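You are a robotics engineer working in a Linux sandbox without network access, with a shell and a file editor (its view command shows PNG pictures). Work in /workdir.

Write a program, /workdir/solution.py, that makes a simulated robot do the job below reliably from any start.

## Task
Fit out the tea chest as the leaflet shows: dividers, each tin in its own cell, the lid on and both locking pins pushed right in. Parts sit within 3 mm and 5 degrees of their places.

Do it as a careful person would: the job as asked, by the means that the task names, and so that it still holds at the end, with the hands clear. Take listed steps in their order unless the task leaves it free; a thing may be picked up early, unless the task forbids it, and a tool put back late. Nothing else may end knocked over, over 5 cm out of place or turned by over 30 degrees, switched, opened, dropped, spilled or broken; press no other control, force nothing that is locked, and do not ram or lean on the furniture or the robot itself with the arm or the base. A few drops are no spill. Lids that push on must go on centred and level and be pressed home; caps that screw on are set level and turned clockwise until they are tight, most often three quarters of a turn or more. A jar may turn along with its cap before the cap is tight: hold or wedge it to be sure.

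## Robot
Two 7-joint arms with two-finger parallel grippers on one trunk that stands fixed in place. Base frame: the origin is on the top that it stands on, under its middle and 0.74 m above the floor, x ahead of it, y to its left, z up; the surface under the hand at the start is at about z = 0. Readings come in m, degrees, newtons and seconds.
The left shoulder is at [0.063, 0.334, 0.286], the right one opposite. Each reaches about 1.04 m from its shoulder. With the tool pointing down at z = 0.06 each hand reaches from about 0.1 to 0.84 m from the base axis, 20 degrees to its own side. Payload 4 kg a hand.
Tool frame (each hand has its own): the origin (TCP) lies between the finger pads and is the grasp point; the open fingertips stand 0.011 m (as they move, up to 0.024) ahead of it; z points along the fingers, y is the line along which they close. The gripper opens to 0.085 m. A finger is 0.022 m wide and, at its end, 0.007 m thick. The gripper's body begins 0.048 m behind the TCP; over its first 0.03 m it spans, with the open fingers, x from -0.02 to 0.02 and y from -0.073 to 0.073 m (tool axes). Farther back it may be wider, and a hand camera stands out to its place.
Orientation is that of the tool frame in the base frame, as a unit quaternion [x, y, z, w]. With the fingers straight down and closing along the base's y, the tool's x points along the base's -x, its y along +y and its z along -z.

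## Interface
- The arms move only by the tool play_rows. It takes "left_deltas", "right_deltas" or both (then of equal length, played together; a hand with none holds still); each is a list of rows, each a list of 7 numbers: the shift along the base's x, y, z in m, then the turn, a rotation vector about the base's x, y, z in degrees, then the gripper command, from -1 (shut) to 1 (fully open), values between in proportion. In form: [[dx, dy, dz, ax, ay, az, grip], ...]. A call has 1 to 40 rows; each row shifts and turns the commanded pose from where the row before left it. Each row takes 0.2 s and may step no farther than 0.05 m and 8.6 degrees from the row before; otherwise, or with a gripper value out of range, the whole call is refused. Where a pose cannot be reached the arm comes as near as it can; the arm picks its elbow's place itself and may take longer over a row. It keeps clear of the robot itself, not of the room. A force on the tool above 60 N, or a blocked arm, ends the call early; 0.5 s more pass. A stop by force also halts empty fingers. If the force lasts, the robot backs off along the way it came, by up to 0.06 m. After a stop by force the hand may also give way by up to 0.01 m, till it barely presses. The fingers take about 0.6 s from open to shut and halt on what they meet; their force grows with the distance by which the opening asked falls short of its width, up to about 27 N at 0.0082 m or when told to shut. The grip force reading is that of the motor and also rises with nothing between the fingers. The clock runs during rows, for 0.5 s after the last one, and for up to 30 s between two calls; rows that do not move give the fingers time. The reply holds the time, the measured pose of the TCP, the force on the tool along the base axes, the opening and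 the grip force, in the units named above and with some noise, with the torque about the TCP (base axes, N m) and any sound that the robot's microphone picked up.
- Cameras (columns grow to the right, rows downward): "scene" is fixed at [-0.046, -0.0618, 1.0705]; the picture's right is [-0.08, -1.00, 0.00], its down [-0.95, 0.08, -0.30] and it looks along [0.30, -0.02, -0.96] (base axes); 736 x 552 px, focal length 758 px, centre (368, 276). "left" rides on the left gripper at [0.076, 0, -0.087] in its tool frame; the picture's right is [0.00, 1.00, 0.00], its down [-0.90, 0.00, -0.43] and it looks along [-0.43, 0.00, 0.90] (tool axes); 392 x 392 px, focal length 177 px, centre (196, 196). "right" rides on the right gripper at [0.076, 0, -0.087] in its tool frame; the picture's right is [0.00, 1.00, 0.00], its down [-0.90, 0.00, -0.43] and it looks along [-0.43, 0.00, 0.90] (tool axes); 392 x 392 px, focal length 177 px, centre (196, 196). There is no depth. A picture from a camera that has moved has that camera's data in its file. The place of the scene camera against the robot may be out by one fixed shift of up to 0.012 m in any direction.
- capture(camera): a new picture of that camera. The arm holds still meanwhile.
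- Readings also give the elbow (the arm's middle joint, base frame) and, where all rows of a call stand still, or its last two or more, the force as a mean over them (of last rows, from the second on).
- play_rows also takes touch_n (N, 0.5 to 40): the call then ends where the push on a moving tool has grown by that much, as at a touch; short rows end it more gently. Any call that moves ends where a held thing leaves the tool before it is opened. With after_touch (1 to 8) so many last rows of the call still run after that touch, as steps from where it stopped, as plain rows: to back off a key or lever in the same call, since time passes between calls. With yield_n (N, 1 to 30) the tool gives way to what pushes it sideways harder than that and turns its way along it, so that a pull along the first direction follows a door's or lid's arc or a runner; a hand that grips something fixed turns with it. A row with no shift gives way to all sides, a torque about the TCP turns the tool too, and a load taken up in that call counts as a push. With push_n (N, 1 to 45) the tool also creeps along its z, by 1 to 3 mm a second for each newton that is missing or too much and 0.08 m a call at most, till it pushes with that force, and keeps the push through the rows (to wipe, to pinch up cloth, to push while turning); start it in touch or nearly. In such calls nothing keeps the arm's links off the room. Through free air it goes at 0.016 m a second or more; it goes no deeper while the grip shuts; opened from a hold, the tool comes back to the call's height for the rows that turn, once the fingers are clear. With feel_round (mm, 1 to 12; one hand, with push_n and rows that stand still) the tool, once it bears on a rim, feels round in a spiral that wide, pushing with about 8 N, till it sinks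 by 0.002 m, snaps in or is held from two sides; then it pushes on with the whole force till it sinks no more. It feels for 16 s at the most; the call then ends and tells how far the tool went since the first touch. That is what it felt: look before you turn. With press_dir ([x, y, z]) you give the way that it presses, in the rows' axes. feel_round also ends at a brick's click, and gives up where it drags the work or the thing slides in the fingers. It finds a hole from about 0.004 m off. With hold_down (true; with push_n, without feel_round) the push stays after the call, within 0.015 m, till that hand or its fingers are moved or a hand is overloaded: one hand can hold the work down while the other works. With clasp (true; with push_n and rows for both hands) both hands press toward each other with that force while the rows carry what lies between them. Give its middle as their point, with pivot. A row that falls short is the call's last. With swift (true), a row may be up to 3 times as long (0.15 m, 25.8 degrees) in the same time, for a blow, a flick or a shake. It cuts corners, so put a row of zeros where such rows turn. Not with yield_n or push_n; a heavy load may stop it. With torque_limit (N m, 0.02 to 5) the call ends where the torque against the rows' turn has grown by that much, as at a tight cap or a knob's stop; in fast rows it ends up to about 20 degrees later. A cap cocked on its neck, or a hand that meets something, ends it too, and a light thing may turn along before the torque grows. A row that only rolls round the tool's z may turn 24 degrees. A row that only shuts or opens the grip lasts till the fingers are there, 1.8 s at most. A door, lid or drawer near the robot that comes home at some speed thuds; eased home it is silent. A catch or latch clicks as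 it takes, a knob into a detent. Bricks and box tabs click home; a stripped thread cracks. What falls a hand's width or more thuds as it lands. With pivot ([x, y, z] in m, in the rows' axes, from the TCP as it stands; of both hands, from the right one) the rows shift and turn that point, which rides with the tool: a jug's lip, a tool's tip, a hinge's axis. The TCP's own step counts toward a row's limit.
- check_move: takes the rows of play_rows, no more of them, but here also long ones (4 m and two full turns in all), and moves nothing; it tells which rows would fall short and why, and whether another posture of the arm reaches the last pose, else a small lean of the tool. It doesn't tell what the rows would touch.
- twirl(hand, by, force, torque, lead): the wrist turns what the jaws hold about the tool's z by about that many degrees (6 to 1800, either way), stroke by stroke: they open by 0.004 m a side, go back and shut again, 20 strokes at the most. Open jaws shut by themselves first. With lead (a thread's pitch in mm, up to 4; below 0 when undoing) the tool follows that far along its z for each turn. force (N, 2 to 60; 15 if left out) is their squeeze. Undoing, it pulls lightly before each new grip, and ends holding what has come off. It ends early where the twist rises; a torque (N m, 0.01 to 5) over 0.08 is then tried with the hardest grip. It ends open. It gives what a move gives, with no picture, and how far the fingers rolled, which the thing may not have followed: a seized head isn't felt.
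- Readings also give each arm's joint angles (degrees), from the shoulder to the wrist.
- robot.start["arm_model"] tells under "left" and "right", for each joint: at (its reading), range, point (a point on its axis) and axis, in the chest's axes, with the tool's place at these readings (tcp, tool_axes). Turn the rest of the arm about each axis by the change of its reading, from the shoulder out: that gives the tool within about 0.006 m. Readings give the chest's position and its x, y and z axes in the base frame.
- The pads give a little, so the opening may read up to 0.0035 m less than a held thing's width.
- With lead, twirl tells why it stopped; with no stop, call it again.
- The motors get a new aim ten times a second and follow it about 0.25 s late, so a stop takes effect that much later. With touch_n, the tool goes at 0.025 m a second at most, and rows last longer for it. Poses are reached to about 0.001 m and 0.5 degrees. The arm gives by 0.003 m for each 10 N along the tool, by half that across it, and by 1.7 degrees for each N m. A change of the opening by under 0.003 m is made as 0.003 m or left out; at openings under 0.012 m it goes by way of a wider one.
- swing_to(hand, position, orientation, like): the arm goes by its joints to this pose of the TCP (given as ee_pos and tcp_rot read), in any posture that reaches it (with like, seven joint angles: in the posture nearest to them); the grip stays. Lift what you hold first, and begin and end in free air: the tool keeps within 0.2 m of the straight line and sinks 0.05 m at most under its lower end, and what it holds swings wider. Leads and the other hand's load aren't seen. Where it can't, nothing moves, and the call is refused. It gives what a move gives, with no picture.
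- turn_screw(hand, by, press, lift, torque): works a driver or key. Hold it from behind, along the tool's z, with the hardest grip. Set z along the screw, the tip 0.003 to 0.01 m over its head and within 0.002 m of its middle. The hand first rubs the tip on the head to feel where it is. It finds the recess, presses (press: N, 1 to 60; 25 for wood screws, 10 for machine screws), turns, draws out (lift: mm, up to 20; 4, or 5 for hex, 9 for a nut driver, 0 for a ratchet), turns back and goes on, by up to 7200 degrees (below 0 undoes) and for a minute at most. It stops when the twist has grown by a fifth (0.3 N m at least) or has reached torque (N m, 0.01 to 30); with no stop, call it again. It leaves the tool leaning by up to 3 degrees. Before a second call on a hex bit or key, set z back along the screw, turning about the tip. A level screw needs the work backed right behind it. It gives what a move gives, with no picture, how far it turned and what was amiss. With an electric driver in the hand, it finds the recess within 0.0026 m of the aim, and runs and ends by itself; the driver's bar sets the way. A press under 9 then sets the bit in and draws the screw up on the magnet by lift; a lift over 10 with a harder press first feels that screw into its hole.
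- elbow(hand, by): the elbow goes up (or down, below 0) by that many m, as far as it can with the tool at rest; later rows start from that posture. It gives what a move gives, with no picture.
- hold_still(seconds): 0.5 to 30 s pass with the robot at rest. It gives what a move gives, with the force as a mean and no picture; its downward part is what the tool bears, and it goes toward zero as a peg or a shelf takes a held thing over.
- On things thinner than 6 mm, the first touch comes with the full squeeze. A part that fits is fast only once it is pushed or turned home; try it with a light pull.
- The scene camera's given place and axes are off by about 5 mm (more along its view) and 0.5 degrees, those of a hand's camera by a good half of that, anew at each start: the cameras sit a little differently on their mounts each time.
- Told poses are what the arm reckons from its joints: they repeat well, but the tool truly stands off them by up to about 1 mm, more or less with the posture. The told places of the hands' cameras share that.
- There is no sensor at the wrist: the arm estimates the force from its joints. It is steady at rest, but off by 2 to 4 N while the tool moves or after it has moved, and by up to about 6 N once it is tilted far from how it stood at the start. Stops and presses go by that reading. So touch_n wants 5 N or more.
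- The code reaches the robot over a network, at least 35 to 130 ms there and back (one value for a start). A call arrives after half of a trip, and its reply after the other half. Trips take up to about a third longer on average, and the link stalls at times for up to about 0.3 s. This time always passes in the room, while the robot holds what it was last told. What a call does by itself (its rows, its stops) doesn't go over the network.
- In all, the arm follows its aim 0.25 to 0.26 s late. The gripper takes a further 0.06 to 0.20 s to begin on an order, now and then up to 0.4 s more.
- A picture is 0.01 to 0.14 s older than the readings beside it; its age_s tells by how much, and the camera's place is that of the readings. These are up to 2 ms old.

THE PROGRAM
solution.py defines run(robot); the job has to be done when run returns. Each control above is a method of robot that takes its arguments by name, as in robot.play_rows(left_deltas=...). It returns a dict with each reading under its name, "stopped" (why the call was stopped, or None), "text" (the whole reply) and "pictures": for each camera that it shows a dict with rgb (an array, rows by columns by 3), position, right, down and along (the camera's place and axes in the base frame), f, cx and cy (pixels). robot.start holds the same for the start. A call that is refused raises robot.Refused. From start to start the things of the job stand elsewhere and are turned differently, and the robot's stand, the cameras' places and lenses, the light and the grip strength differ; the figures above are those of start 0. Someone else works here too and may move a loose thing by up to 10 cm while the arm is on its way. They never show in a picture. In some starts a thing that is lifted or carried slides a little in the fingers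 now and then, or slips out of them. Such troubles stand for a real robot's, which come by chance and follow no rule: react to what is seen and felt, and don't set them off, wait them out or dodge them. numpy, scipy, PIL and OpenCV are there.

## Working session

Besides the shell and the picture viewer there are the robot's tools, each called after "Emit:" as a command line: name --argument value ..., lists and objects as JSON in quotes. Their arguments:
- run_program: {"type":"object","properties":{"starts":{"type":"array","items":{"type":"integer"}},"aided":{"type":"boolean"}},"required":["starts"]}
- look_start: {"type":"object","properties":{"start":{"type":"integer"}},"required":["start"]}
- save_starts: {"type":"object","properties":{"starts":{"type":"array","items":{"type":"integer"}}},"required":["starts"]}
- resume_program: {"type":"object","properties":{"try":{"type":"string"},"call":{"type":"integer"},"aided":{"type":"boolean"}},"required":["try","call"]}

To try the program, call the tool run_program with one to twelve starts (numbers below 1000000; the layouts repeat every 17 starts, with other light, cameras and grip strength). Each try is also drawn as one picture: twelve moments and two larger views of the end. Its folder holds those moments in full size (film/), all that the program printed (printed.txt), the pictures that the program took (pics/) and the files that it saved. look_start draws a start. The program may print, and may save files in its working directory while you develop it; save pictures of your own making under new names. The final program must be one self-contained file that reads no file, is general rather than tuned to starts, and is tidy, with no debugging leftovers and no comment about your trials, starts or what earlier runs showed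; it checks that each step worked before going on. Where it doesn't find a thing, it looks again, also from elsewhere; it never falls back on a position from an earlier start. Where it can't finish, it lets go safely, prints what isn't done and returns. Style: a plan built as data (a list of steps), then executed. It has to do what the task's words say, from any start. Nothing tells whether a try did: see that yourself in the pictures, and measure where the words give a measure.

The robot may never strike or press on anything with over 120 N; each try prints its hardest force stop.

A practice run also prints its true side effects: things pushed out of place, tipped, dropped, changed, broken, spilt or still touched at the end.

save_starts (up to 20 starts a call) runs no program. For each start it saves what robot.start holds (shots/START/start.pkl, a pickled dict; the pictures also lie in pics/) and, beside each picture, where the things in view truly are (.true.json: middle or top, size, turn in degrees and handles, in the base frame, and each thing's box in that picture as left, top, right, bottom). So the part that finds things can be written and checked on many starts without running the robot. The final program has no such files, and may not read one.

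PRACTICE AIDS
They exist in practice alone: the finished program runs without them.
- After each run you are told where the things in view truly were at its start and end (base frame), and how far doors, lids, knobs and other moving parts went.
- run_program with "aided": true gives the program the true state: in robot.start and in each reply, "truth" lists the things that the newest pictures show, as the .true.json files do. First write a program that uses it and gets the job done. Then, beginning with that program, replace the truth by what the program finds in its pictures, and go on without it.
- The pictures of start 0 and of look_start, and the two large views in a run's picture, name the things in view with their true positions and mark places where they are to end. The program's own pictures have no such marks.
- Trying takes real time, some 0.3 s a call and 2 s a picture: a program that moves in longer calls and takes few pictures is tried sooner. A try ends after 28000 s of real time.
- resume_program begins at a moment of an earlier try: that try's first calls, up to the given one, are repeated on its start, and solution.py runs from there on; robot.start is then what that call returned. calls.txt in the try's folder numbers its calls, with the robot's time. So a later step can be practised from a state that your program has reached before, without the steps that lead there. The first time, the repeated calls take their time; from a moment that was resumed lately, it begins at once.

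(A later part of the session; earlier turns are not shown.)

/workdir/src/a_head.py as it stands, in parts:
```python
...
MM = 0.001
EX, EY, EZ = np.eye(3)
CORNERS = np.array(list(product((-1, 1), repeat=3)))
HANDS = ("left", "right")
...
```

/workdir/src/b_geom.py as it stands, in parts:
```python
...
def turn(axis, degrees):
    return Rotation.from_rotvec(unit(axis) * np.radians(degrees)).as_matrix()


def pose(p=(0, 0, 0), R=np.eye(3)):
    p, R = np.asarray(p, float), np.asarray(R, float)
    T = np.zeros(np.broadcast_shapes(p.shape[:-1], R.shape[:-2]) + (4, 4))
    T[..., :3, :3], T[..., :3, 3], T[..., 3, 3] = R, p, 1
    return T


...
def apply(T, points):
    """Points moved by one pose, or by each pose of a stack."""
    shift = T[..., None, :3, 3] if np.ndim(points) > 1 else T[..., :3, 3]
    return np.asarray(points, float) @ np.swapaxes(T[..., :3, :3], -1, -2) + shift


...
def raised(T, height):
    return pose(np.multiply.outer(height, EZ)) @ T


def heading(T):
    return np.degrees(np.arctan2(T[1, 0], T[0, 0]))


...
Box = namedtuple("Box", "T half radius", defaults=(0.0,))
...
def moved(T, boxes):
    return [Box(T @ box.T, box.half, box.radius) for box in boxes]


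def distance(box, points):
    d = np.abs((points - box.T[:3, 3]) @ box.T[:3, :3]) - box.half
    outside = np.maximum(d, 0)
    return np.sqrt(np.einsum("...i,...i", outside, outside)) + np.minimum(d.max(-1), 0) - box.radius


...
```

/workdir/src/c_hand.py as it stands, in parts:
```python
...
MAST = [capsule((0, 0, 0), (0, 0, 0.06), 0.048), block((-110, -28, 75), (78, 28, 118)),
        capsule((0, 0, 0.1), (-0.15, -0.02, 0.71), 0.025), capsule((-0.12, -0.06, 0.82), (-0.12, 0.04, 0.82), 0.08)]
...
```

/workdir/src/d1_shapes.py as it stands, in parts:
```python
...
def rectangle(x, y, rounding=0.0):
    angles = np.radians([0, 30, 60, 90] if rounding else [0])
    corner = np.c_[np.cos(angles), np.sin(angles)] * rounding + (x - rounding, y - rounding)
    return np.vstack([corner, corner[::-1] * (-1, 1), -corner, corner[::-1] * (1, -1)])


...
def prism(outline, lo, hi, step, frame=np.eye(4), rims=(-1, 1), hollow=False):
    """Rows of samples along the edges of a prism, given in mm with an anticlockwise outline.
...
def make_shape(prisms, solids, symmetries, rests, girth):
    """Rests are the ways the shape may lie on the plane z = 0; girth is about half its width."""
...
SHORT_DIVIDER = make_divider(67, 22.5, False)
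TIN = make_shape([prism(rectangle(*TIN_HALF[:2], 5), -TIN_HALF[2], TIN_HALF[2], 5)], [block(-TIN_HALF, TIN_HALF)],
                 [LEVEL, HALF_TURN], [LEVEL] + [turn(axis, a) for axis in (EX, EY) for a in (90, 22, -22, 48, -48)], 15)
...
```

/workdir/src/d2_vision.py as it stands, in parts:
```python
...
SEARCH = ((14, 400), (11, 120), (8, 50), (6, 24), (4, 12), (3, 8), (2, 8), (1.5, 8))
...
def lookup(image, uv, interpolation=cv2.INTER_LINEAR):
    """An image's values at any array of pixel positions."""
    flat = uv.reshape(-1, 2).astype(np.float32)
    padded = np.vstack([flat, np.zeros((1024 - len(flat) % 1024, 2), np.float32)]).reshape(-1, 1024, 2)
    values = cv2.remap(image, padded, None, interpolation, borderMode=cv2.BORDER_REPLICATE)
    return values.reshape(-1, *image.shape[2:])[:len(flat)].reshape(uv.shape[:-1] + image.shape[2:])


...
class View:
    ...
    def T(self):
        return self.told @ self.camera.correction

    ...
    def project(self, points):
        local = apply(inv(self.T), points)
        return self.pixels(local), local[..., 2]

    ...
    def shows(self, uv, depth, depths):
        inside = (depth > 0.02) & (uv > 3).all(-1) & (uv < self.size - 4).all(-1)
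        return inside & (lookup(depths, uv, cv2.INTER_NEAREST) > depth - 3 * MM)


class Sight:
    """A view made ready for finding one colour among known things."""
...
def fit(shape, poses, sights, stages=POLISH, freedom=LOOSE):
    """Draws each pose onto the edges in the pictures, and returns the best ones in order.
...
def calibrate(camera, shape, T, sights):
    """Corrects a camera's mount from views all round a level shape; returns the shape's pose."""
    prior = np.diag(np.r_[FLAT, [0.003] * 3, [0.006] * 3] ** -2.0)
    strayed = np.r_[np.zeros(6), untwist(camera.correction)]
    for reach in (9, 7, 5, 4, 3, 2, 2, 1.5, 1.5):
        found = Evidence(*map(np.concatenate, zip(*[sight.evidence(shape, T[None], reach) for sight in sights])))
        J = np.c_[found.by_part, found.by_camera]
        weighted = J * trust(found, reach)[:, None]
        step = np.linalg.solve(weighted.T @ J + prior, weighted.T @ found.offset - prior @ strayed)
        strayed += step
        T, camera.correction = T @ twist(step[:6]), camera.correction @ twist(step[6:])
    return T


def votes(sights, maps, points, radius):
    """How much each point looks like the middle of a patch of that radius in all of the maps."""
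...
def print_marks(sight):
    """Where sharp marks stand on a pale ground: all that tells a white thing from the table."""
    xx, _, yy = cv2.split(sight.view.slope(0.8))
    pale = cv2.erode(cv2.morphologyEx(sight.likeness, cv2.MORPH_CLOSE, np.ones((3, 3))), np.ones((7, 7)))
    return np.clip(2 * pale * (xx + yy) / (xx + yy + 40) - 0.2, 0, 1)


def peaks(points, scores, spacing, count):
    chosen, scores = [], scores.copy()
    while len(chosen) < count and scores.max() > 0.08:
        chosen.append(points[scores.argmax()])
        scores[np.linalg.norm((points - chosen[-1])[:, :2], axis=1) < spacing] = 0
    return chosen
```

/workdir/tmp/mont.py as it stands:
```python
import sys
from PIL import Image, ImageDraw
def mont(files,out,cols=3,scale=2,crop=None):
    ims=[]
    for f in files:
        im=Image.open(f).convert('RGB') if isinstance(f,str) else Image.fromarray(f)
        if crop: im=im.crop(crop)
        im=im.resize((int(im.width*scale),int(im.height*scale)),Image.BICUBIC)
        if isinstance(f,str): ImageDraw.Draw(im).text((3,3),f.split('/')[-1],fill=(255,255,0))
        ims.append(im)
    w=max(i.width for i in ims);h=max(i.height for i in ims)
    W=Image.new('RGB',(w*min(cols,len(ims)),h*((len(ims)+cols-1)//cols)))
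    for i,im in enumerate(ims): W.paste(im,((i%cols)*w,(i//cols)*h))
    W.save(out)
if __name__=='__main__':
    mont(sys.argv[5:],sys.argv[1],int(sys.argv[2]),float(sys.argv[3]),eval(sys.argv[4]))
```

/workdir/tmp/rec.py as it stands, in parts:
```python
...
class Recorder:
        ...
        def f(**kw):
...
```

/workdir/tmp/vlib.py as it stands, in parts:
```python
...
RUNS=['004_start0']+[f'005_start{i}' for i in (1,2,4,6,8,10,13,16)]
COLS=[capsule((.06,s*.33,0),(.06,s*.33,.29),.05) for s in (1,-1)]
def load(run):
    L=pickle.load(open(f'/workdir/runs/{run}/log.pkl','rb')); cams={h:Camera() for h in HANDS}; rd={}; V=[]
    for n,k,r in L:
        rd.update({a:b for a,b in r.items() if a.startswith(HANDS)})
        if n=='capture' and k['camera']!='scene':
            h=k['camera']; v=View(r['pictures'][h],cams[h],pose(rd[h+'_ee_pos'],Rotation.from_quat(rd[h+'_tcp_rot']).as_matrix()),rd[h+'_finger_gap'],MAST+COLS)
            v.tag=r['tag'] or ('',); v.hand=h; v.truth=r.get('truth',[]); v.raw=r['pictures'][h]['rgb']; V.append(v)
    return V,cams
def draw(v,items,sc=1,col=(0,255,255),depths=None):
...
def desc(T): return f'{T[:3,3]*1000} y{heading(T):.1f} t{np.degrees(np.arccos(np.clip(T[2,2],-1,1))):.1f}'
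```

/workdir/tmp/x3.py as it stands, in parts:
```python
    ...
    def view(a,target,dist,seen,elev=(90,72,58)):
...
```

```bash
cd /workdir; sed -i 's/np.r_\[FLAT, \[0.003\] \* 3, \[0.006\] \* 3\]/np.r_[FLAT, 0.003, 0.003, 0.007, [0.006] * 3]/' src/d2_vision.py; cat >> src/d2_vision.py <<'E'


def guesses(shape, point, yaws=range(0, 180, 20)):
    """Poses of a shape lying in any way with its middle over a point."""
    middle = shape.edges.points.mean(0)
    poses = (pose(R=np.array([turn(EZ, yaw) for yaw in yaws]))[:, None] @ shape.rests).reshape(-1, 4, 4)
    poses[:, :2, 3] += point[:2] - apply(poses, middle)[:, :2]
    return raised(poses, 5 * MM)


def filled(shape, T, sights):
    """The share of a pose's inside that shows the colour sought."""
    box = shape.solids[0]
    points = apply(T @ box.T, np.random.default_rng(0).uniform(-0.95, 0.95, (150, 3)) * box.half)
    shares = []
    for sight in sights:
        uv, depth = sight.view.project(points)
        shares.append(lookup(sight.likeness, uv[sight.view.shows(uv, depth, sight.depths)]))
    shares = np.concatenate(shares)
    return shares.sum() / (len(shares) + 10)
E
cat > tmp/t2.py <<'E'
from vlib import *
CAL=pickle.load(open('/workdir/tmp/cal.pkl','rb'))
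def truthT(t):
    return np.array(t['centre'])
for run in (RUNS if len(sys.argv)<2 else [r for r in RUNS if r.split('start')[1] in sys.argv[1:]]):
    V,cams=load(run); C=CAL[run,'chest']; C=pose(C[:3,3])
    for h in HANDS: cams[h].correction=CAL[run,h]
    tr={}
    for v in V:
        if v.tag[0] in('first','calib','survey','close'):
            for t in v.truth: tr.setdefault(t['name'],t)
    known=moved(C,CHEST.solids+[Box(pose((.285,.03,.133),turn(EY,36)),np.array([.008,.21,.17]))])
    grid=apply(C,np.array([(x,y,z) for x in np.arange(-.36,.22,.008) for y in np.arange(-.58,.58,.008) for z in (.022,.042)]))
    grid=grid[np.min([distance(b,grid) for b in known+MAST+COLS],0)>.012]
    SV=[v for v in V if v.tag[0] in ('survey','first')]
    S=[Sight(v,'walnut',known) for v in SV]; far=grid[np.linalg.norm(grid-C[:3,3],axis=1)>.15]
    p=peaks(far,votes(S,[s.likeness for s in S],far,.06),.1,2); lid=fit(LID,np.concatenate([guesses(LID,q+d) for q in p for d in CORNERS[::2]*.015]),S,SEARCH)[0]; print(run,'lid',desc(lid.T),round(lid.support,2),tr['chest lid']['centre'],tr['chest lid']['yaw'])
    known+=moved(lid.T,LID.solids); ims=[]
    for name in 'red blue yellow green black orange purple pink white'.split():
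        t0=time.time(); t=tr.get(name+' tea tin'); S=[Sight(v,name,known) for v in SV]
        g=grid[np.min([distance(b,grid) for b in known],0)>.012]
        sc=votes(S,[print_marks(s) if name=='white' else s.likeness for s in S],g,.015); seeds=peaks(g,sc,.04,6 if name=='white' else 3); t1=time.time()
        R=[fit(TIN,guesses(TIN,p),S,SEARCH)[0] for p in seeds]; R=[(f.support*filled(TIN,f.T,S)**.5,f,i) for i,f in enumerate(R)]; R.sort(key=lambda r:-r[0]); f=R[0][1]
        line=f'  {name:7s} seed{R[0][2]} {np.array([r[0] for r in R[:3]])} err {(f.T[:3,3]-t["centre"])*1000} t{np.degrees(np.arccos(abs(f.T[2,2]))):.0f}/{t["tilt"]} seen {f.seen:.0f} [{t1-t0:.1f} {time.time()-t1:.1f}s]'
        CV=[v for v in V if v.tag==('close',name+' tea tin')]
        if CV:
            t1=time.time(); S=[Sight(v,name,known) for v in CV]; r=fit(TIN,np.r_[guesses(TIN,f.T[:3,3]),f.T[None]],S,SEARCH); f=r[0]; t=[x for x in CV[-1].truth if x['name']==name+' tea tin'][0]
            line+=f' | close{len(CV)} {f.support:.2f} fill {filled(TIN,f.T,S):.2f} err {(f.T[:3,3]-t["centre"])*1000} t{np.degrees(np.arccos(abs(f.T[2,2]))):.1f} dy {(heading(f.T)-t["yaw"]+90)%180-90:.1f} [{time.time()-t1:.1f}s]'
            for v in CV:
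                u=np.clip(v.project(f.T[:3,3])[0],60,331).astype(int)*2; ims.append(draw(v,[(TIN,f.T)],2)[u[1]-110:u[1]+110,u[0]-110:u[0]+110])
        print(line); CAL[run,name]=f.T; known+=moved(f.T,TIN.solids)
    mont(ims,f'/workdir/tmp/o_{run}.png',9,1)
pickle.dump(CAL,open('/workdir/tmp/cal.pkl','wb'))
E
python3 tmp/t2.py
```

```text
004_start0 lid [354.21 213.69  10.34] y-177.8 t0.1 0.41 [0.356, 0.214, 0.044] -88.0
  red     seed0 [0.41 0.4  0.21] err [ 0.14 -0.05 -2.81] t2/0 seen 823 [0.1 0.5s] | close3 0.42 fill 0.82 err [-0.63  1.45 -1.3 ] t1.4 dy 0.2 [0.2s]
  blue    seed0 [0.29 0.15] err [-0.49 -2.16 -2.93] t90/90 seen 785 [0.1 0.4s] | close3 0.37 fill 0.76 err [-1.87 -1.79 -3.28] t84.6 dy 1.0 [0.2s]
  yellow  seed1 [0.5 0.5 0.5] err [-0.27  0.52 -2.33] t1/0 seen 856 [0.1 0.5s] | close3 0.48 fill 0.97 err [-0.54 -0.02 -0.94] t1.3 dy 0.1 [0.2s]
  green   seed0 [0.21 0.03 0.03] err [-2.7  -1.75 -3.91] t4/0 seen 609 [0.1 0.5s] | close3 0.36 fill 0.71 err [-0.92 -0.09 -2.6 ] t1.0 dy 0.4 [0.2s]
  black   seed0 [0.37 0.07 0.07] err [-1.35 -0.82 -2.43] t2/0 seen 481 [0.1 0.4s] | close3 0.34 fill 0.68 err [ 0.34  0.5  -0.86] t1.8 dy 0.5 [0.2s]
  orange  seed0 [0.14 0.08 0.01] err [-1.94 -0.4  -3.71] t0/0 seen 535 [0.1 0.5s] | close3 0.25 fill 0.68 err [-1.59 -0.89 -2.54] t2.2 dy 0.3 [0.2s]
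  purple  seed1 [0.3  0.3  0.17] err [-0.38  1.35 -2.22] t1/0 seen 685 [0.1 0.4s] | close3 0.33 fill 0.83 err [-1.09  0.79 -0.56] t0.8 dy 0.6 [0.2s]
  pink    seed0 [0.43 0.43 0.07] err [-0.09  0.77 -1.22] t2/0 seen 698 [0.1 0.5s] | close3 0.44 fill 0.97 err [ 0.02  0.3  -0.33] t1.2 dy 0.5 [0.2s]
  white   seed1 [0.18 0.13 0.11] err [ -28.18 -622.78   22.73] t16/0 seen 221 [0.2 0.8s] | close3 0.00 fill 0.00 err [ -28.18 -622.78    4.5 ] t0.0 dy 60.0 [0.2s]
005_start1 lid [381.35 374.84   9.48] y3.7 t0.2 0.38 [0.382, 0.375, 0.044] -86.0
  red     seed0 [0.4  0.26 0.22] err [ 0.37  2.06 -0.51] t3/0 seen 493 [0.1 0.4s] | close3 0.44 fill 0.89 err [-0.87  0.87 -2.39] t2.5 dy 0.4 [0.2s]
  blue    seed0 [0.32 0.32 0.07] err [-0.05  0.68 -0.61] t0/0 seen 1064 [0.1 0.5s] | close3 0.42 fill 0.87 err [ 0.97  0.73 -1.77] t1.4 dy -0.4 [0.2s]
  yellow  seed0 [0.5  0.31 0.28] err [-0.09  2.    0.52] t0/0 seen 474 [0.1 0.4s] | close3 0.45 fill 0.98 err [0.4  0.76 0.44] t0.2 dy 0.5 [0.2s]
  green   seed0 [0.25 0.09 0.03] err [ 0.23 -0.79 -1.97] t12/14 seen 1088 [0.1 0.5s] | close3 0.36 fill 0.75 err [-0.19 -0.1  -2.1 ] t12.5 dy 0.8 [0.2s]
  black   seed0 [0.23 0.16 0.1 ] err [16.96 -4.79 -4.61] t35/0 seen 516 [0.1 0.5s] | close3 0.17 fill 0.63 err [ 4.53 -1.3  -2.63] t6.7 dy 3.3 [0.2s]
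  orange  seed0 [0.22 0.14 0.01] err [ 0.88 -0.23 -1.35] t1/0 seen 997 [0.1 0.5s] | close3 0.37 fill 0.73 err [ 1.36 -0.47 -1.33] t1.2 dy 0.1 [0.2s]
  purple  seed0 [0.29 0.18 0.13] err [-0.51  1.15 -1.11] t2/0 seen 879 [0.2 0.6s] | close3 0.38 fill 0.85 err [-0.9   0.25 -1.33] t1.3 dy -1.5 [0.2s]
  pink    seed0 [0.39 0.39 0.15] err [0.41 0.66 0.39] t16/16 seen 915 [0.2 0.5s] | close3 0.46 fill 0.97 err [-0.19 -0.68 -0.79] t13.6 dy 0.5 [0.2s]
  white   seed2 [0.23 0.19 0.14] err [-1.03 -0.2  -0.47] t3/0 seen 742 [0.2 0.8s] | close3 0.29 fill 0.97 err [-0.43 -0.53 -1.26] t0.3 dy -0.2 [0.2s]
005_start2 lid [422.76 459.52   9.76] y19.9 t0.2 0.43 [0.424, 0.46, 0.044] -70.0
  red     seed2 [0.43 0.42 0.42] err [7.88 1.01 2.7 ] t84/90 seen 213 [0.1 0.4s] | close3 0.51 fill 0.96 err [-1.71 -1.45 -4.33] t86.7 dy 0.4 [0.2s]
  blue    seed0 [0.35 0.16 0.12] err [-1.29  0.52 -1.51] t1/0 seen 1089 [0.1 0.6s] | close3 0.44 fill 0.88 err [-0.26  0.57 -1.63] t1.4 dy -0.2 [0.2s]
  yellow  seed0 [0.51 0.51 0.26] err [-1.52 -1.08 -2.88] t16/18 seen 505 [0.1 0.4s] | close3 0.47 fill 0.96 err [-2.07 -0.33 -1.99] t15.6 dy 0.3 [0.2s]
  green   seed0 [0.37 0.07 0.06] err [-2.33 -0.04 -1.66] t2/0 seen 1105 [0.1 0.6s] | close2 0.46 fill 0.89 err [-0.71 -1.7  -1.2 ] t3.7 dy 0.9 [0.1s]
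  black   seed0 [0.36 0.15 0.08] err [-0.65 -1.28  0.34] t10/12 seen 561 [0.1 0.5s] | close3 0.29 fill 0.80 err [-1.66  0.2  -0.12] t8.3 dy -1.5 [0.2s]
  orange  seed0 [0.27 0.12 0.02] err [-1.25 -0.14 -0.93] t1/0 seen 819 [0.1 0.5s] | close3 0.37 fill 0.74 err [-1.08  0.38 -1.6 ] t1.3 dy -0.9 [0.2s]
  purple  seed0 [0.41 0.27 0.19] err [-1.15  0.99 -1.32] t1/0 seen 766 [0.1 0.5s] | close3 0.52 fill 0.88 err [-0.92 -0.04 -1.34] t0.9 dy -0.6 [0.2s]
  pink    seed2 [0.5 0.5 0.5] err [-1.24 -0.13 -1.17] t1/0 seen 913 [0.1 0.6s] | close3 0.55 fill 0.95 err [-0.75 -0.62 -1.16] t1.3 dy -0.0 [0.2s]
  white   seed0 [0.29 0.16 0.15] err [-0.19  0.17 -1.28] t1/0 seen 668 [0.2 0.9s] | close3 0.38 fill 0.98 err [-0.73 -0.11 -1.07] t0.4 dy -0.0 [0.2s]
005_start4 lid [344.66 300.23   8.67] y-0.2 t0.3 0.39 [0.344, 0.3, 0.044] -90.0
  red     seed0 [0.44 0.42 0.28] err [ 1.67  1.31 -2.48] t6/0 seen 359 [0.1 0.3s] | close3 0.51 fill 0.91 err [-2.12 -0.22 -1.3 ] t2.0 dy 0.3 [0.2s]
  blue    seed0 [0.35 0.32 0.18] err [-0.1   0.83 -1.79] t1/0 seen 985 [0.1 0.4s] | close3 0.48 fill 0.87 err [-0.08 -0.6  -2.11] t0.8 dy -0.2 [0.2s]
  yellow  seed0 [0.65 0.6  0.33] err [-2.13 -0.8   1.14] t4/0 seen 291 [0.1 0.3s] | close3 0.42 fill 0.98 err [-1.02  0.14 -0.36] t0.9 dy -1.3 [0.2s]
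  green   seed1 [0.16 0.09 0.07] err [-2.12  2.1  -4.12] t2/0 seen 750 [0.1 0.3s] | close3 0.20 fill 0.27 err [-44.26  65.76  -6.21] t7.5 dy -0.9 [0.2s]
  black   seed0 [0.43 0.12 0.09] err [-4.53 -1.75 -9.25] t14/14 seen 222 [0.1 0.3s] | close3 0.30 fill 0.90 err [-0.2  -0.68 -0.42] t11.2 dy 2.1 [0.2s]
  orange  seed0 [0.3  0.3  0.29] err [-0.15  0.97 -1.67] t14/16 seen 744 [0.1 0.4s] | close3 0.31 fill 0.81 err [-0.09 -0.33 -2.45] t13.0 dy -1.0 [0.2s]
  purple  seed0 [0.37 0.33 0.07] err [-0.75  2.08 -1.52] t5/0 seen 658 [0.1 0.4s] | close3 0.49 fill 0.88 err [-0.48  0.42 -1.98] t1.3 dy -0.3 [0.2s]
  pink    seed1 [0.45 0.44 0.16] err [-0.44  0.34 -1.64] t1/0 seen 814 [0.1 0.4s] | close3 0.50 fill 0.97 err [-0.29 -0.08 -0.91] t0.7 dy 0.4 [0.2s]
  white   seed4 [0.2  0.13 0.12] err [-1.38  2.47 -3.46] t0/0 seen 477 [0.1 0.6s] | close3 0.31 fill 0.98 err [-0.26 -0.29 -1.73] t0.7 dy -0.7 [0.2s]
005_start6 lid [396.99 537.3    8.68] y-5.7 t0.2 0.35 [0.397, 0.537, 0.044] -96.0
  red     seed0 [0.51 0.51 0.13] err [ 1.51 -1.02 -7.47] t18/17 seen 273 [0.1 0.3s] | close3 0.50 fill 0.93 err [ 0.42  1.26 -2.25] t17.9 dy -0.1 [0.2s]
  blue    seed0 [0.36 0.17 0.11] err [ 0.2   0.88 -0.17] t1/0 seen 1036 [0.1 0.5s] | close3 0.42 fill 0.88 err [ 0.12 -0.09 -1.47] t1.8 dy 0.9 [0.2s]
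  yellow  seed0 [0.56 0.55 0.24] err [ 0.22  1.01 -1.68] t0/0 seen 403 [0.1 0.4s] | close3 0.52 fill 0.98 err [-0.2   0.65 -1.19] t0.8 dy 0.2 [0.2s]
  green   seed0 [0.21 0.07 0.06] err [-0.36  0.56 -1.84] t89/90 seen 1070 [0.1 0.5s]
  black   seed1 [0.36 0.12 0.11] err [-0.09  0.13 -4.28] t1/0 seen 518 [0.1 0.4s] | close3 0.38 fill 0.69 err [-0.39 -1.35 -3.03] t1.7 dy -0.0 [0.2s]
  orange  seed0 [0.3  0.3  0.02] err [-0.43  0.65 -1.66] t22/24 seen 916 [0.1 0.5s] | close3 0.37 fill 0.85 err [-0.13  0.02 -1.7 ] t21.2 dy -0.9 [0.2s]
  purple  seed0 [0.36 0.35 0.13] err [ 0.    0.03 -1.06] t2/0 seen 1006 [0.1 0.5s] | close3 0.40 fill 0.87 err [-0.7  0.3 -1.7] t0.6 dy 0.1 [0.2s]
  pink    seed1 [0.51 0.51 0.12] err [-0.59  0.3  -0.11] t0/0 seen 942 [0.1 0.5s] | close3 0.54 fill 0.97 err [-0.73  0.29 -1.06] t0.1 dy -0.3 [0.2s]
  white   seed1 [0.23 0.21 0.2 ] err [   59.47 -1059.09    28.11] t50/0 seen 83 [0.1 0.7s] | close3 0.01 fill 0.00 err [   60.2  -1059.44    13.83] t21.5 dy -79.0 [0.2s]
005_start8 lid [294.54 248.75   8.48] y-0.2 t0.3 0.36 [0.294, 0.25, 0.044] -90.0
  red     seed0 [0.42 0.21 0.18] err [-0.77 -0.33 -1.58] t1/0 seen 730 [0.1 0.4s] | close3 0.41 fill 0.90 err [-0.58 -0.71 -1.19] t1.1 dy 0.4 [0.2s]
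  blue    seed0 [0.36 0.1  0.07] err [-0.16 -0.58 -1.85] t1/0 seen 1065 [0.1 0.4s] | close3 0.54 fill 0.87 err [-0.12  0.   -1.37] t1.5 dy -0.3 [0.2s]
  yellow  seed0 [0.43 0.43 0.16] err [-0.16  0.72 -0.71] t1/0 seen 565 [0.1 0.4s] | close3 0.37 fill 0.87 err [-0.17  0.86 -1.98] t0.4 dy 0.2 [0.2s]
  green   seed0 [0.34 0.05 0.03] err [ 0.09  0.11 -1.99] t1/0 seen 1012 [0.1 0.4s] | close3 0.31 fill 0.79 err [-1.12 -0.74 -1.7 ] t1.7 dy -0.2 [0.2s]
  black   seed2 [0.2  0.16 0.11] err [-4.6  -2.39 -4.58] t9/0 seen 555 [0.1 0.4s] | close3 0.27 fill 0.82 err [ 0.04 -3.03 -1.69] t5.6 dy 0.7 [0.2s]
  orange  seed0 [0.17 0.17 0.12] err [-0.34  0.03 -3.42] t88/90 seen 798 [0.1 0.4s]
  purple  seed0 [0.38 0.36 0.26] err [ 0.13 -1.85 -1.19] t42/44 seen 853 [0.1 0.4s] | close3 0.43 fill 0.90 err [-0.73 -1.35 -1.52] t42.0 dy -0.2 [0.2s]
  pink    seed0 [0.53 0.25 0.17] err [-1.03 -1.49 -1.19] t38/39 seen 956 [0.1 0.5s] | close3 0.45 fill 0.97 err [-1.17 -0.72 -1.33] t38.6 dy 0.1 [0.2s]
  white   seed0 [0.19 0.16 0.14] err [ 401.25 -497.91   -6.02] t88/0 seen 761 [0.1 0.7s] | close3 0.25 fill 0.93 err [ 370.27 -519.31    6.17] t54.7 dy -88.7 [0.2s]
005_start10 lid [394.32 449.18   9.37] y-0.3 t0.5 0.4 [0.394, 0.45, 0.044] -90.0
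  red     seed0 [0.46 0.46 0.28] err [ 0.6  -0.32  1.69] t1/0 seen 352 [0.1 0.3s] | close3 0.49 fill 0.90 err [-0.14  0.19 -0.37] t1.3 dy 0.0 [0.2s]
  blue    seed0 [0.33 0.32 0.16] err [ 0.48  0.53 -1.32] t1/0 seen 1029 [0.1 0.6s] | close3 0.49 fill 0.87 err [ 0.32  0.56 -1.13] t0.8 dy -0.7 [0.2s]
  yellow  seed0 [0.53 0.53 0.26] err [ 0.14 -0.23 -0.07] t0/0 seen 422 [0.1 0.4s] | close3 0.50 fill 0.97 err [ 0.2  -0.01  0.04] t0.7 dy -0.7 [0.2s]
  green   seed0 [0.32 0.07 0.06] err [ 0.3  1.7 -2. ] t4/0 seen 958 [0.1 0.5s] | close3 0.38 fill 0.82 err [-0.1  -0.31 -2.5 ] t0.4 dy 0.1 [0.2s]
  black   seed0 [0.31 0.1  0.07] err [ 0.61 -0.32  0.14] t4/0 seen 507 [0.1 0.4s] | close3 0.35 fill 0.76 err [ 1.52 -1.2  -1.67] t3.2 dy 1.1 [0.2s]
  orange  seed0 [0.31 0.31 0.01] err [ 0.05  0.3  -1.03] t1/0 seen 827 [0.1 0.5s] | close3 0.47 fill 0.78 err [ 0.3  -1.04 -1.09] t0.5 dy -0.4 [0.2s]
  purple  seed0 [0.41 0.4  0.29] err [-0.02 -0.11 -2.04] t1/0 seen 1039 [0.1 0.5s] | close3 0.57 fill 0.87 err [-0.18  0.14 -1.39] t0.1 dy 0.2 [0.2s]
  pink    seed0 [0.44 0.44 0.08] err [ 0.37 -0.17 -1.04] t1/0 seen 1061 [0.1 0.5s] | close3 0.58 fill 0.95 err [ 0.1   0.12 -1.13] t0.1 dy -0.0 [0.2s]
  white   seed0 [0.27 0.14 0.13] err [  31.83 -970.58   21.33] t50/14 seen 53 [0.1 0.7s] | close3 0.07 fill 0.00 err [  29.82 -970.64    7.31] t46.9 dy 5.9 [0.2s]
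005_start13 lid [416.9  385.69   9.25] y178.9 t0.1 0.44 [0.418, 0.387, 0.044] -91.0
  red     seed0 [0.58 0.58 0.29] err [ 1.37 -0.44 -1.74] t1/0 seen 443 [0.1 0.4s] | close3 0.56 fill 0.88 err [-0.99 -0.29 -1.75] t2.6 dy 0.1 [0.2s]
  blue    seed0 [0.41 0.4  0.17] err [-0.91  0.38 -1.35] t1/0 seen 982 [0.1 0.5s] | close3 0.51 fill 0.88 err [-0.12 -0.04 -1.79] t0.9 dy 0.4 [0.2s]
  yellow  seed0 [0.54 0.53 0.3 ] err [ 0.66 -0.74 -2.27] t1/0 seen 536 [0.1 0.4s] | close3 0.51 fill 0.97 err [ 0.04 -1.48 -1.91] t1.1 dy 0.9 [0.2s]
  green   seed0 [0.26 0.26 0.16] err [-1.9  -1.27 -1.82] t89/90 seen 994 [0.1 0.5s] | close3 0.36 fill 0.73 err [-2.09 -0.78 -3.67] t87.1 dy 0.3 [0.2s]
  black   seed0 [0.36 0.11 0.09] err [ 0.18 -0.48  0.22] t3/0 seen 535 [0.1 0.4s] | close3 0.38 fill 0.76 err [-0.23 -1.18 -1.55] t3.6 dy 0.4 [0.2s]
  orange  seed0 [0.25 0.25 0.2 ] err [-0.79 -1.3  -0.71] t1/0 seen 962 [0.1 0.5s] | close3 0.26 fill 0.57 err [-0.29  0.21 -2.31] t0.5 dy 0.5 [0.2s]
  purple  seed0 [0.41 0.41 0.13] err [-1.73  0.97 -1.79] t90/90 seen 844 [0.1 0.5s] | close3 0.41 fill 0.89 err [-2.13 -1.39 -4.1 ] t87.7 dy -52.0 [0.2s]
  pink    seed0 [0.55 0.54 0.54] err [-0.75 -0.16 -0.92] t0/0 seen 797 [0.1 0.5s] | close3 0.58 fill 0.98 err [-0.43 -0.62 -0.97] t0.4 dy 0.1 [0.2s]
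  white   seed0 [0.33 0.15 0.15] err [-1.18 -0.16 -1.04] t1/0 seen 709 [0.1 0.6s] | close3 0.44 fill 0.98 err [-1.09 -1.04 -0.8 ] t0.8 dy 0.3 [0.2s]
005_start16 lid [417.87 155.1    9.27] y178.5 t0.7 0.37 [0.418, 0.155, 0.044] -92.0
  red     seed0 [0.51 0.48 0.24] err [ 0.63  0.98 -2.34] t1/0 seen 410 [0.1 0.4s] | close3 0.47 fill 0.91 err [-0.8  -0.1  -1.63] t3.0 dy 0.9 [0.2s]
  blue    seed1 [0.34 0.34 0.09] err [-0.34  0.02 -2.5 ] t44/44 seen 904 [0.1 0.5s] | close3 0.47 fill 0.84 err [-0.31  0.32 -2.12] t44.1 dy 0.3 [0.2s]
  yellow  seed0 [0.49 0.41 0.22] err [ 0.12  0.37 -2.07] t2/0 seen 427 [0.1 0.4s] | close3 0.35 fill 0.92 err [ 0.22 -0.27 -0.38] t2.2 dy 1.3 [0.2s]
  green   seed0 [0.36 0.06 0.05] err [-1.13 -0.95 -1.38] t2/0 seen 862 [0.1 0.4s] | close3 0.38 fill 0.77 err [-0.2   1.37 -2.49] t4.1 dy -0.6 [0.2s]
  black   seed1 [0.38 0.31 0.16] err [ 0.89 -2.66 -1.08] t18/17 seen 503 [0.1 0.3s] | close3 0.39 fill 0.79 err [-1.79 -0.94 -3.51] t10.4 dy -0.1 [0.2s]
  orange  seed0 [0.15 0.14 0.02] err [-2.12 -0.85 -2.  ] t1/0 seen 678 [0.1 0.5s] | close3 0.33 fill 0.77 err [-1.55 -1.43 -2.46] t2.7 dy 0.5 [0.2s]
  purple  seed0 [0.31 0.22 0.12] err [-0.21  1.65 -1.65] t3/0 seen 608 [0.1 0.4s] | close3 0.37 fill 0.85 err [-0.55  0.27 -2.27] t0.7 dy 0.0 [0.2s]
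  pink    seed0 [0.45 0.32 0.22] err [-0.13  1.36 -0.7 ] t0/0 seen 670 [0.1 0.4s] | close3 0.50 fill 0.96 err [ 0.4   0.94 -1.09] t0.8 dy 0.5 [0.2s]
  white   seed3 [0.19 0.18 0.15] err [ 66.39 211.87   2.26] t41/0 seen 364 [0.1 0.7s] | close3 0.14 fill 0.76 err [ 67.49 207.1   -5.06] t61.0 dy 76.6 [0.2s]
```

```bash
cd /workdir; cat > tmp/t3.py <<'E'
from vlib import *
CAL=pickle.load(open('/workdir/tmp/cal.pkl','rb')); ims=[]
for run,names in (('004_start0',['red','blue']),('005_start2',['red']),('005_start13',['green','purple']),('005_start16',['black'])):
    V,cams=load(run)
    for h in HANDS: cams[h].correction=CAL[run,h]
    for name in names:
        for v in [v for v in V if v.tag==('close',name+' tea tin')]:
            T=CAL[run,name]; u=np.clip(v.project(T[:3,3])[0],42,349).astype(int)*4; ims.append(draw(v,[(TIN,T)],4)[u[1]-165:u[1]+165,u[0]-165:u[0]+165])
mont(ims,'/workdir/tmp/a.png',6,1)
E
python3 tmp/t3.py
```

```text
(no output)
```

View /workdir/tmp/a.png

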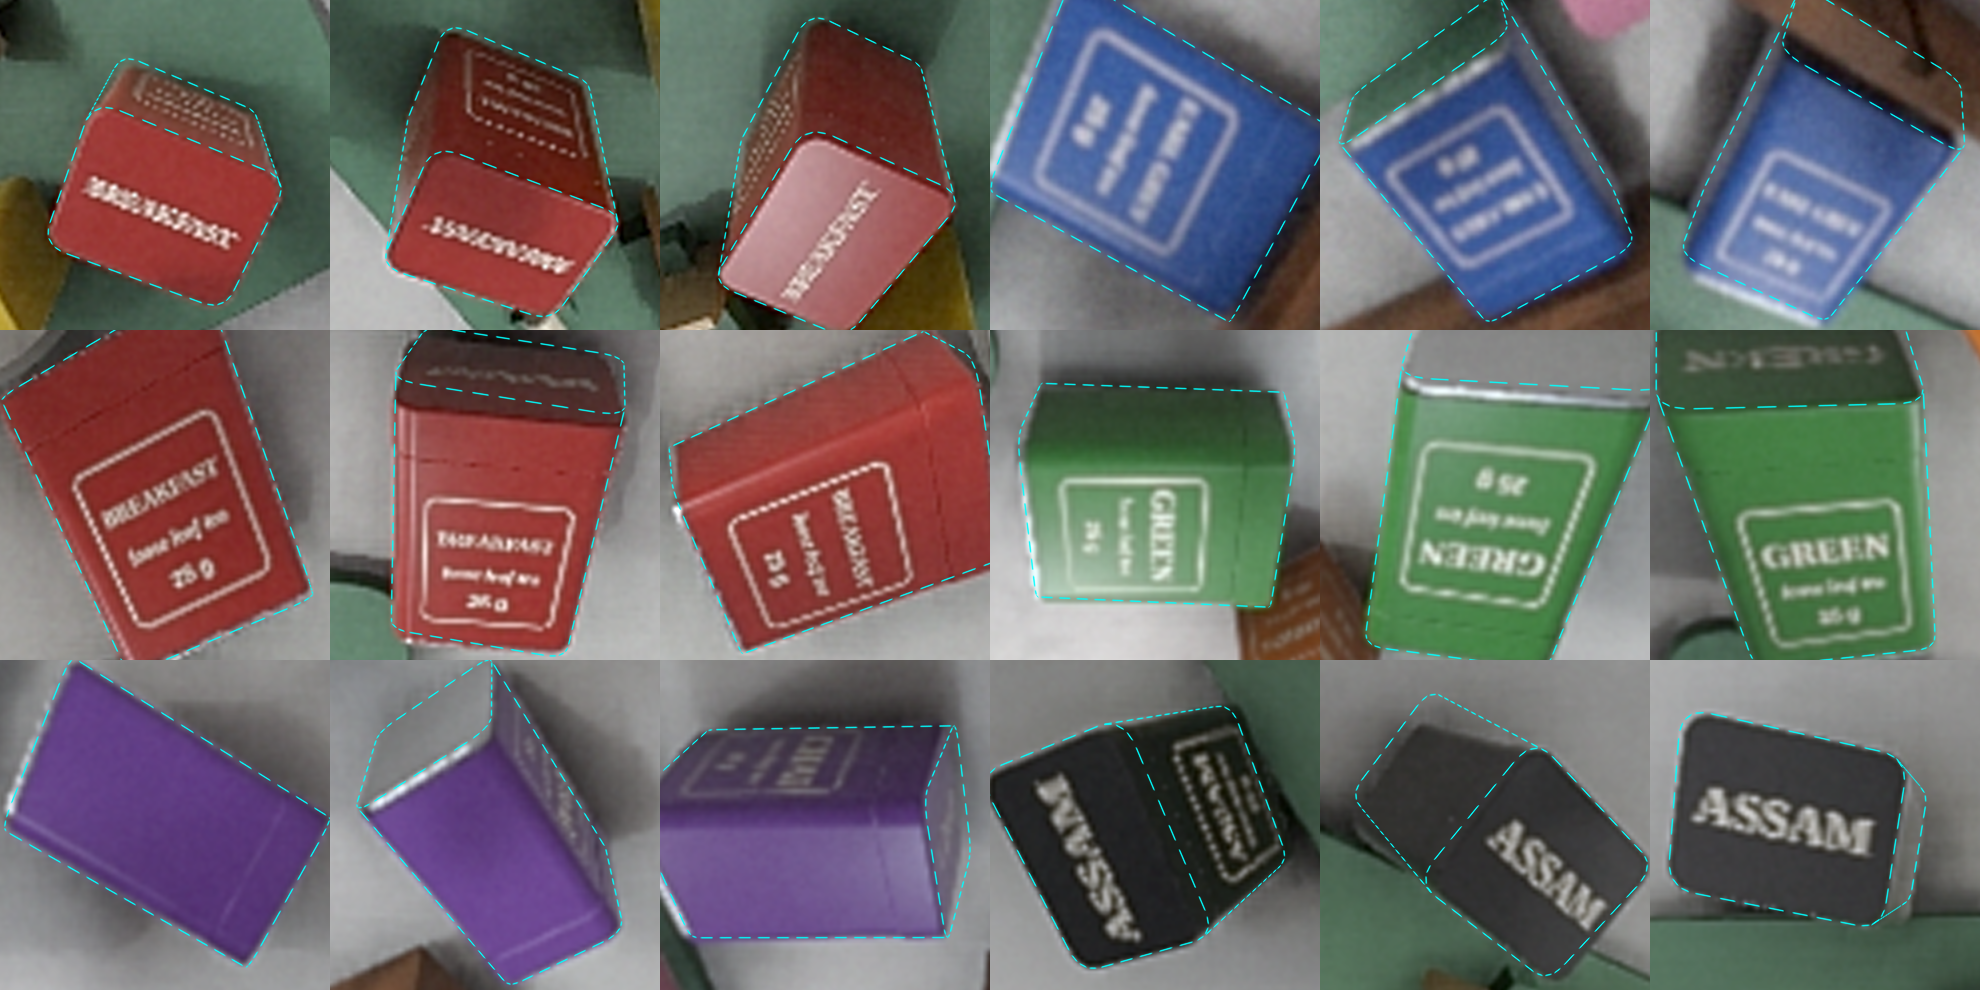

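```bash
cd /workdir; cat > tmp/t4.py <<'E'
from vlib import *
CAL=pickle.load(open('/workdir/tmp/cal.pkl','rb')); D=[]
for run in RUNS[:7]:
    V,cams=load(run)
    for h in HANDS: cams[h].correction=CAL[run,h]
    for name in 'red blue yellow purple pink'.split():
        CV=[v for v in V if v.tag==('close',name+' tea tin')]
        if len(CV)<3: continue
        t=[x for x in CV[-1].truth if x['name']==name+' tea tin'][0]
        known=[b for k,T in CAL.items() if k[0]==run and k[1] in COLOURS and k[1]!=name for b in moved(T,TIN.solids)]
        D.append((CAL[run,name],[Sight(v,name,known) for v in CV],t))
    del V
def ev(p):
    sh=make_shape([prism(rectangle(p[0],p[1],p[3]),-p[2],p[2],4)],TIN.solids,[],[LEVEL],15); out=[]
    for T,S,t in D:
        f=fit(sh,T,S,((6,1),(4,1),(3,1),(2,1),(1.5,1),(1.5,1)))[0]; out.append([f.support,(f.T[2,3]-t['centre'][2])*1000,abs(np.degrees(np.arccos(abs(f.T[2,2])))-t['tilt']),np.linalg.norm(f.T[:2,3]-t['centre'][:2])*1000])
    return np.mean(out,0)
p=np.array([23.5,18.5,31.5,5]); best=ev(p); print(p,best)
for step in (.5,.5,.25,.25):
    for i in range(4):
        for s in (-1,1):
            while 1:
                q=p.copy(); q[i]+=s*step*(2 if i==3 else 1); e=ev(q)
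                if e[0]>best[0]: p,best=q,e
                else: break
    print(p,best)
E
python3 tmp/t4.py
```

```text
[23.5 18.5 31.5  5. ] [ 0.46 -1.39  1.28  0.95]
[23.  18.  30.5  5. ] [0.52 0.25 0.6  0.77]
[23.  18.  30.5  5. ] [0.52 0.25 0.6  0.77]
[23.   18.25 30.25  5.5 ] [0.52 0.35 0.58 0.78]
[23.   18.25 30.25  5.5 ] [0.52 0.35 0.58 0.78]
```

```bash
cd /workdir; sed -i 's/prism(rectangle(\*TIN_HALF\[:2\], 5), -TIN_HALF\[2\], TIN_HALF\[2\], 5)/prism(rectangle(23, 18.2, 5.3), -29.8, 31.2, 5)/' src/d1_shapes.py; cat > tmp/t5.py <<'E'
from vlib import *
CAL=pickle.load(open('/workdir/tmp/cal.pkl','rb')); ims=[]
for run in [RUNS[i] for i in (0,4,5,6,8)]:
    V,cams=load(run)
    for h in HANDS: cams[h].correction=CAL[run,h]
    t=[x for v in V for x in v.truth if x['name']=='white tea tin'][0]; T=pose(t['centre'],turn(EZ,t['yaw'])); row=[]
    for v in V:
        if v.tag[0] not in ('survey','first'): continue
        uv,z=v.project(T[:3,3]); s=Sight(v,'white',[])
        if v.shows(uv,z,s.depths):
            u=np.clip(uv,35,356).astype(int); c=lambda im:cv2.resize(im[u[1]-35:u[1]+35,u[0]-35:u[0]+35],None,fx=3,fy=3,interpolation=cv2.INTER_CUBIC)
            row+=[c(draw(v,[])),c(np.dstack([(print_marks(s)*255).astype(np.uint8)]*3))]
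    ims+=(row+[np.zeros((210,210,3),np.uint8)]*8)[:8]
mont(ims,'/workdir/tmp/a.png',8,1)
E
python3 tmp/t5.py
```

```text
(no output)
```

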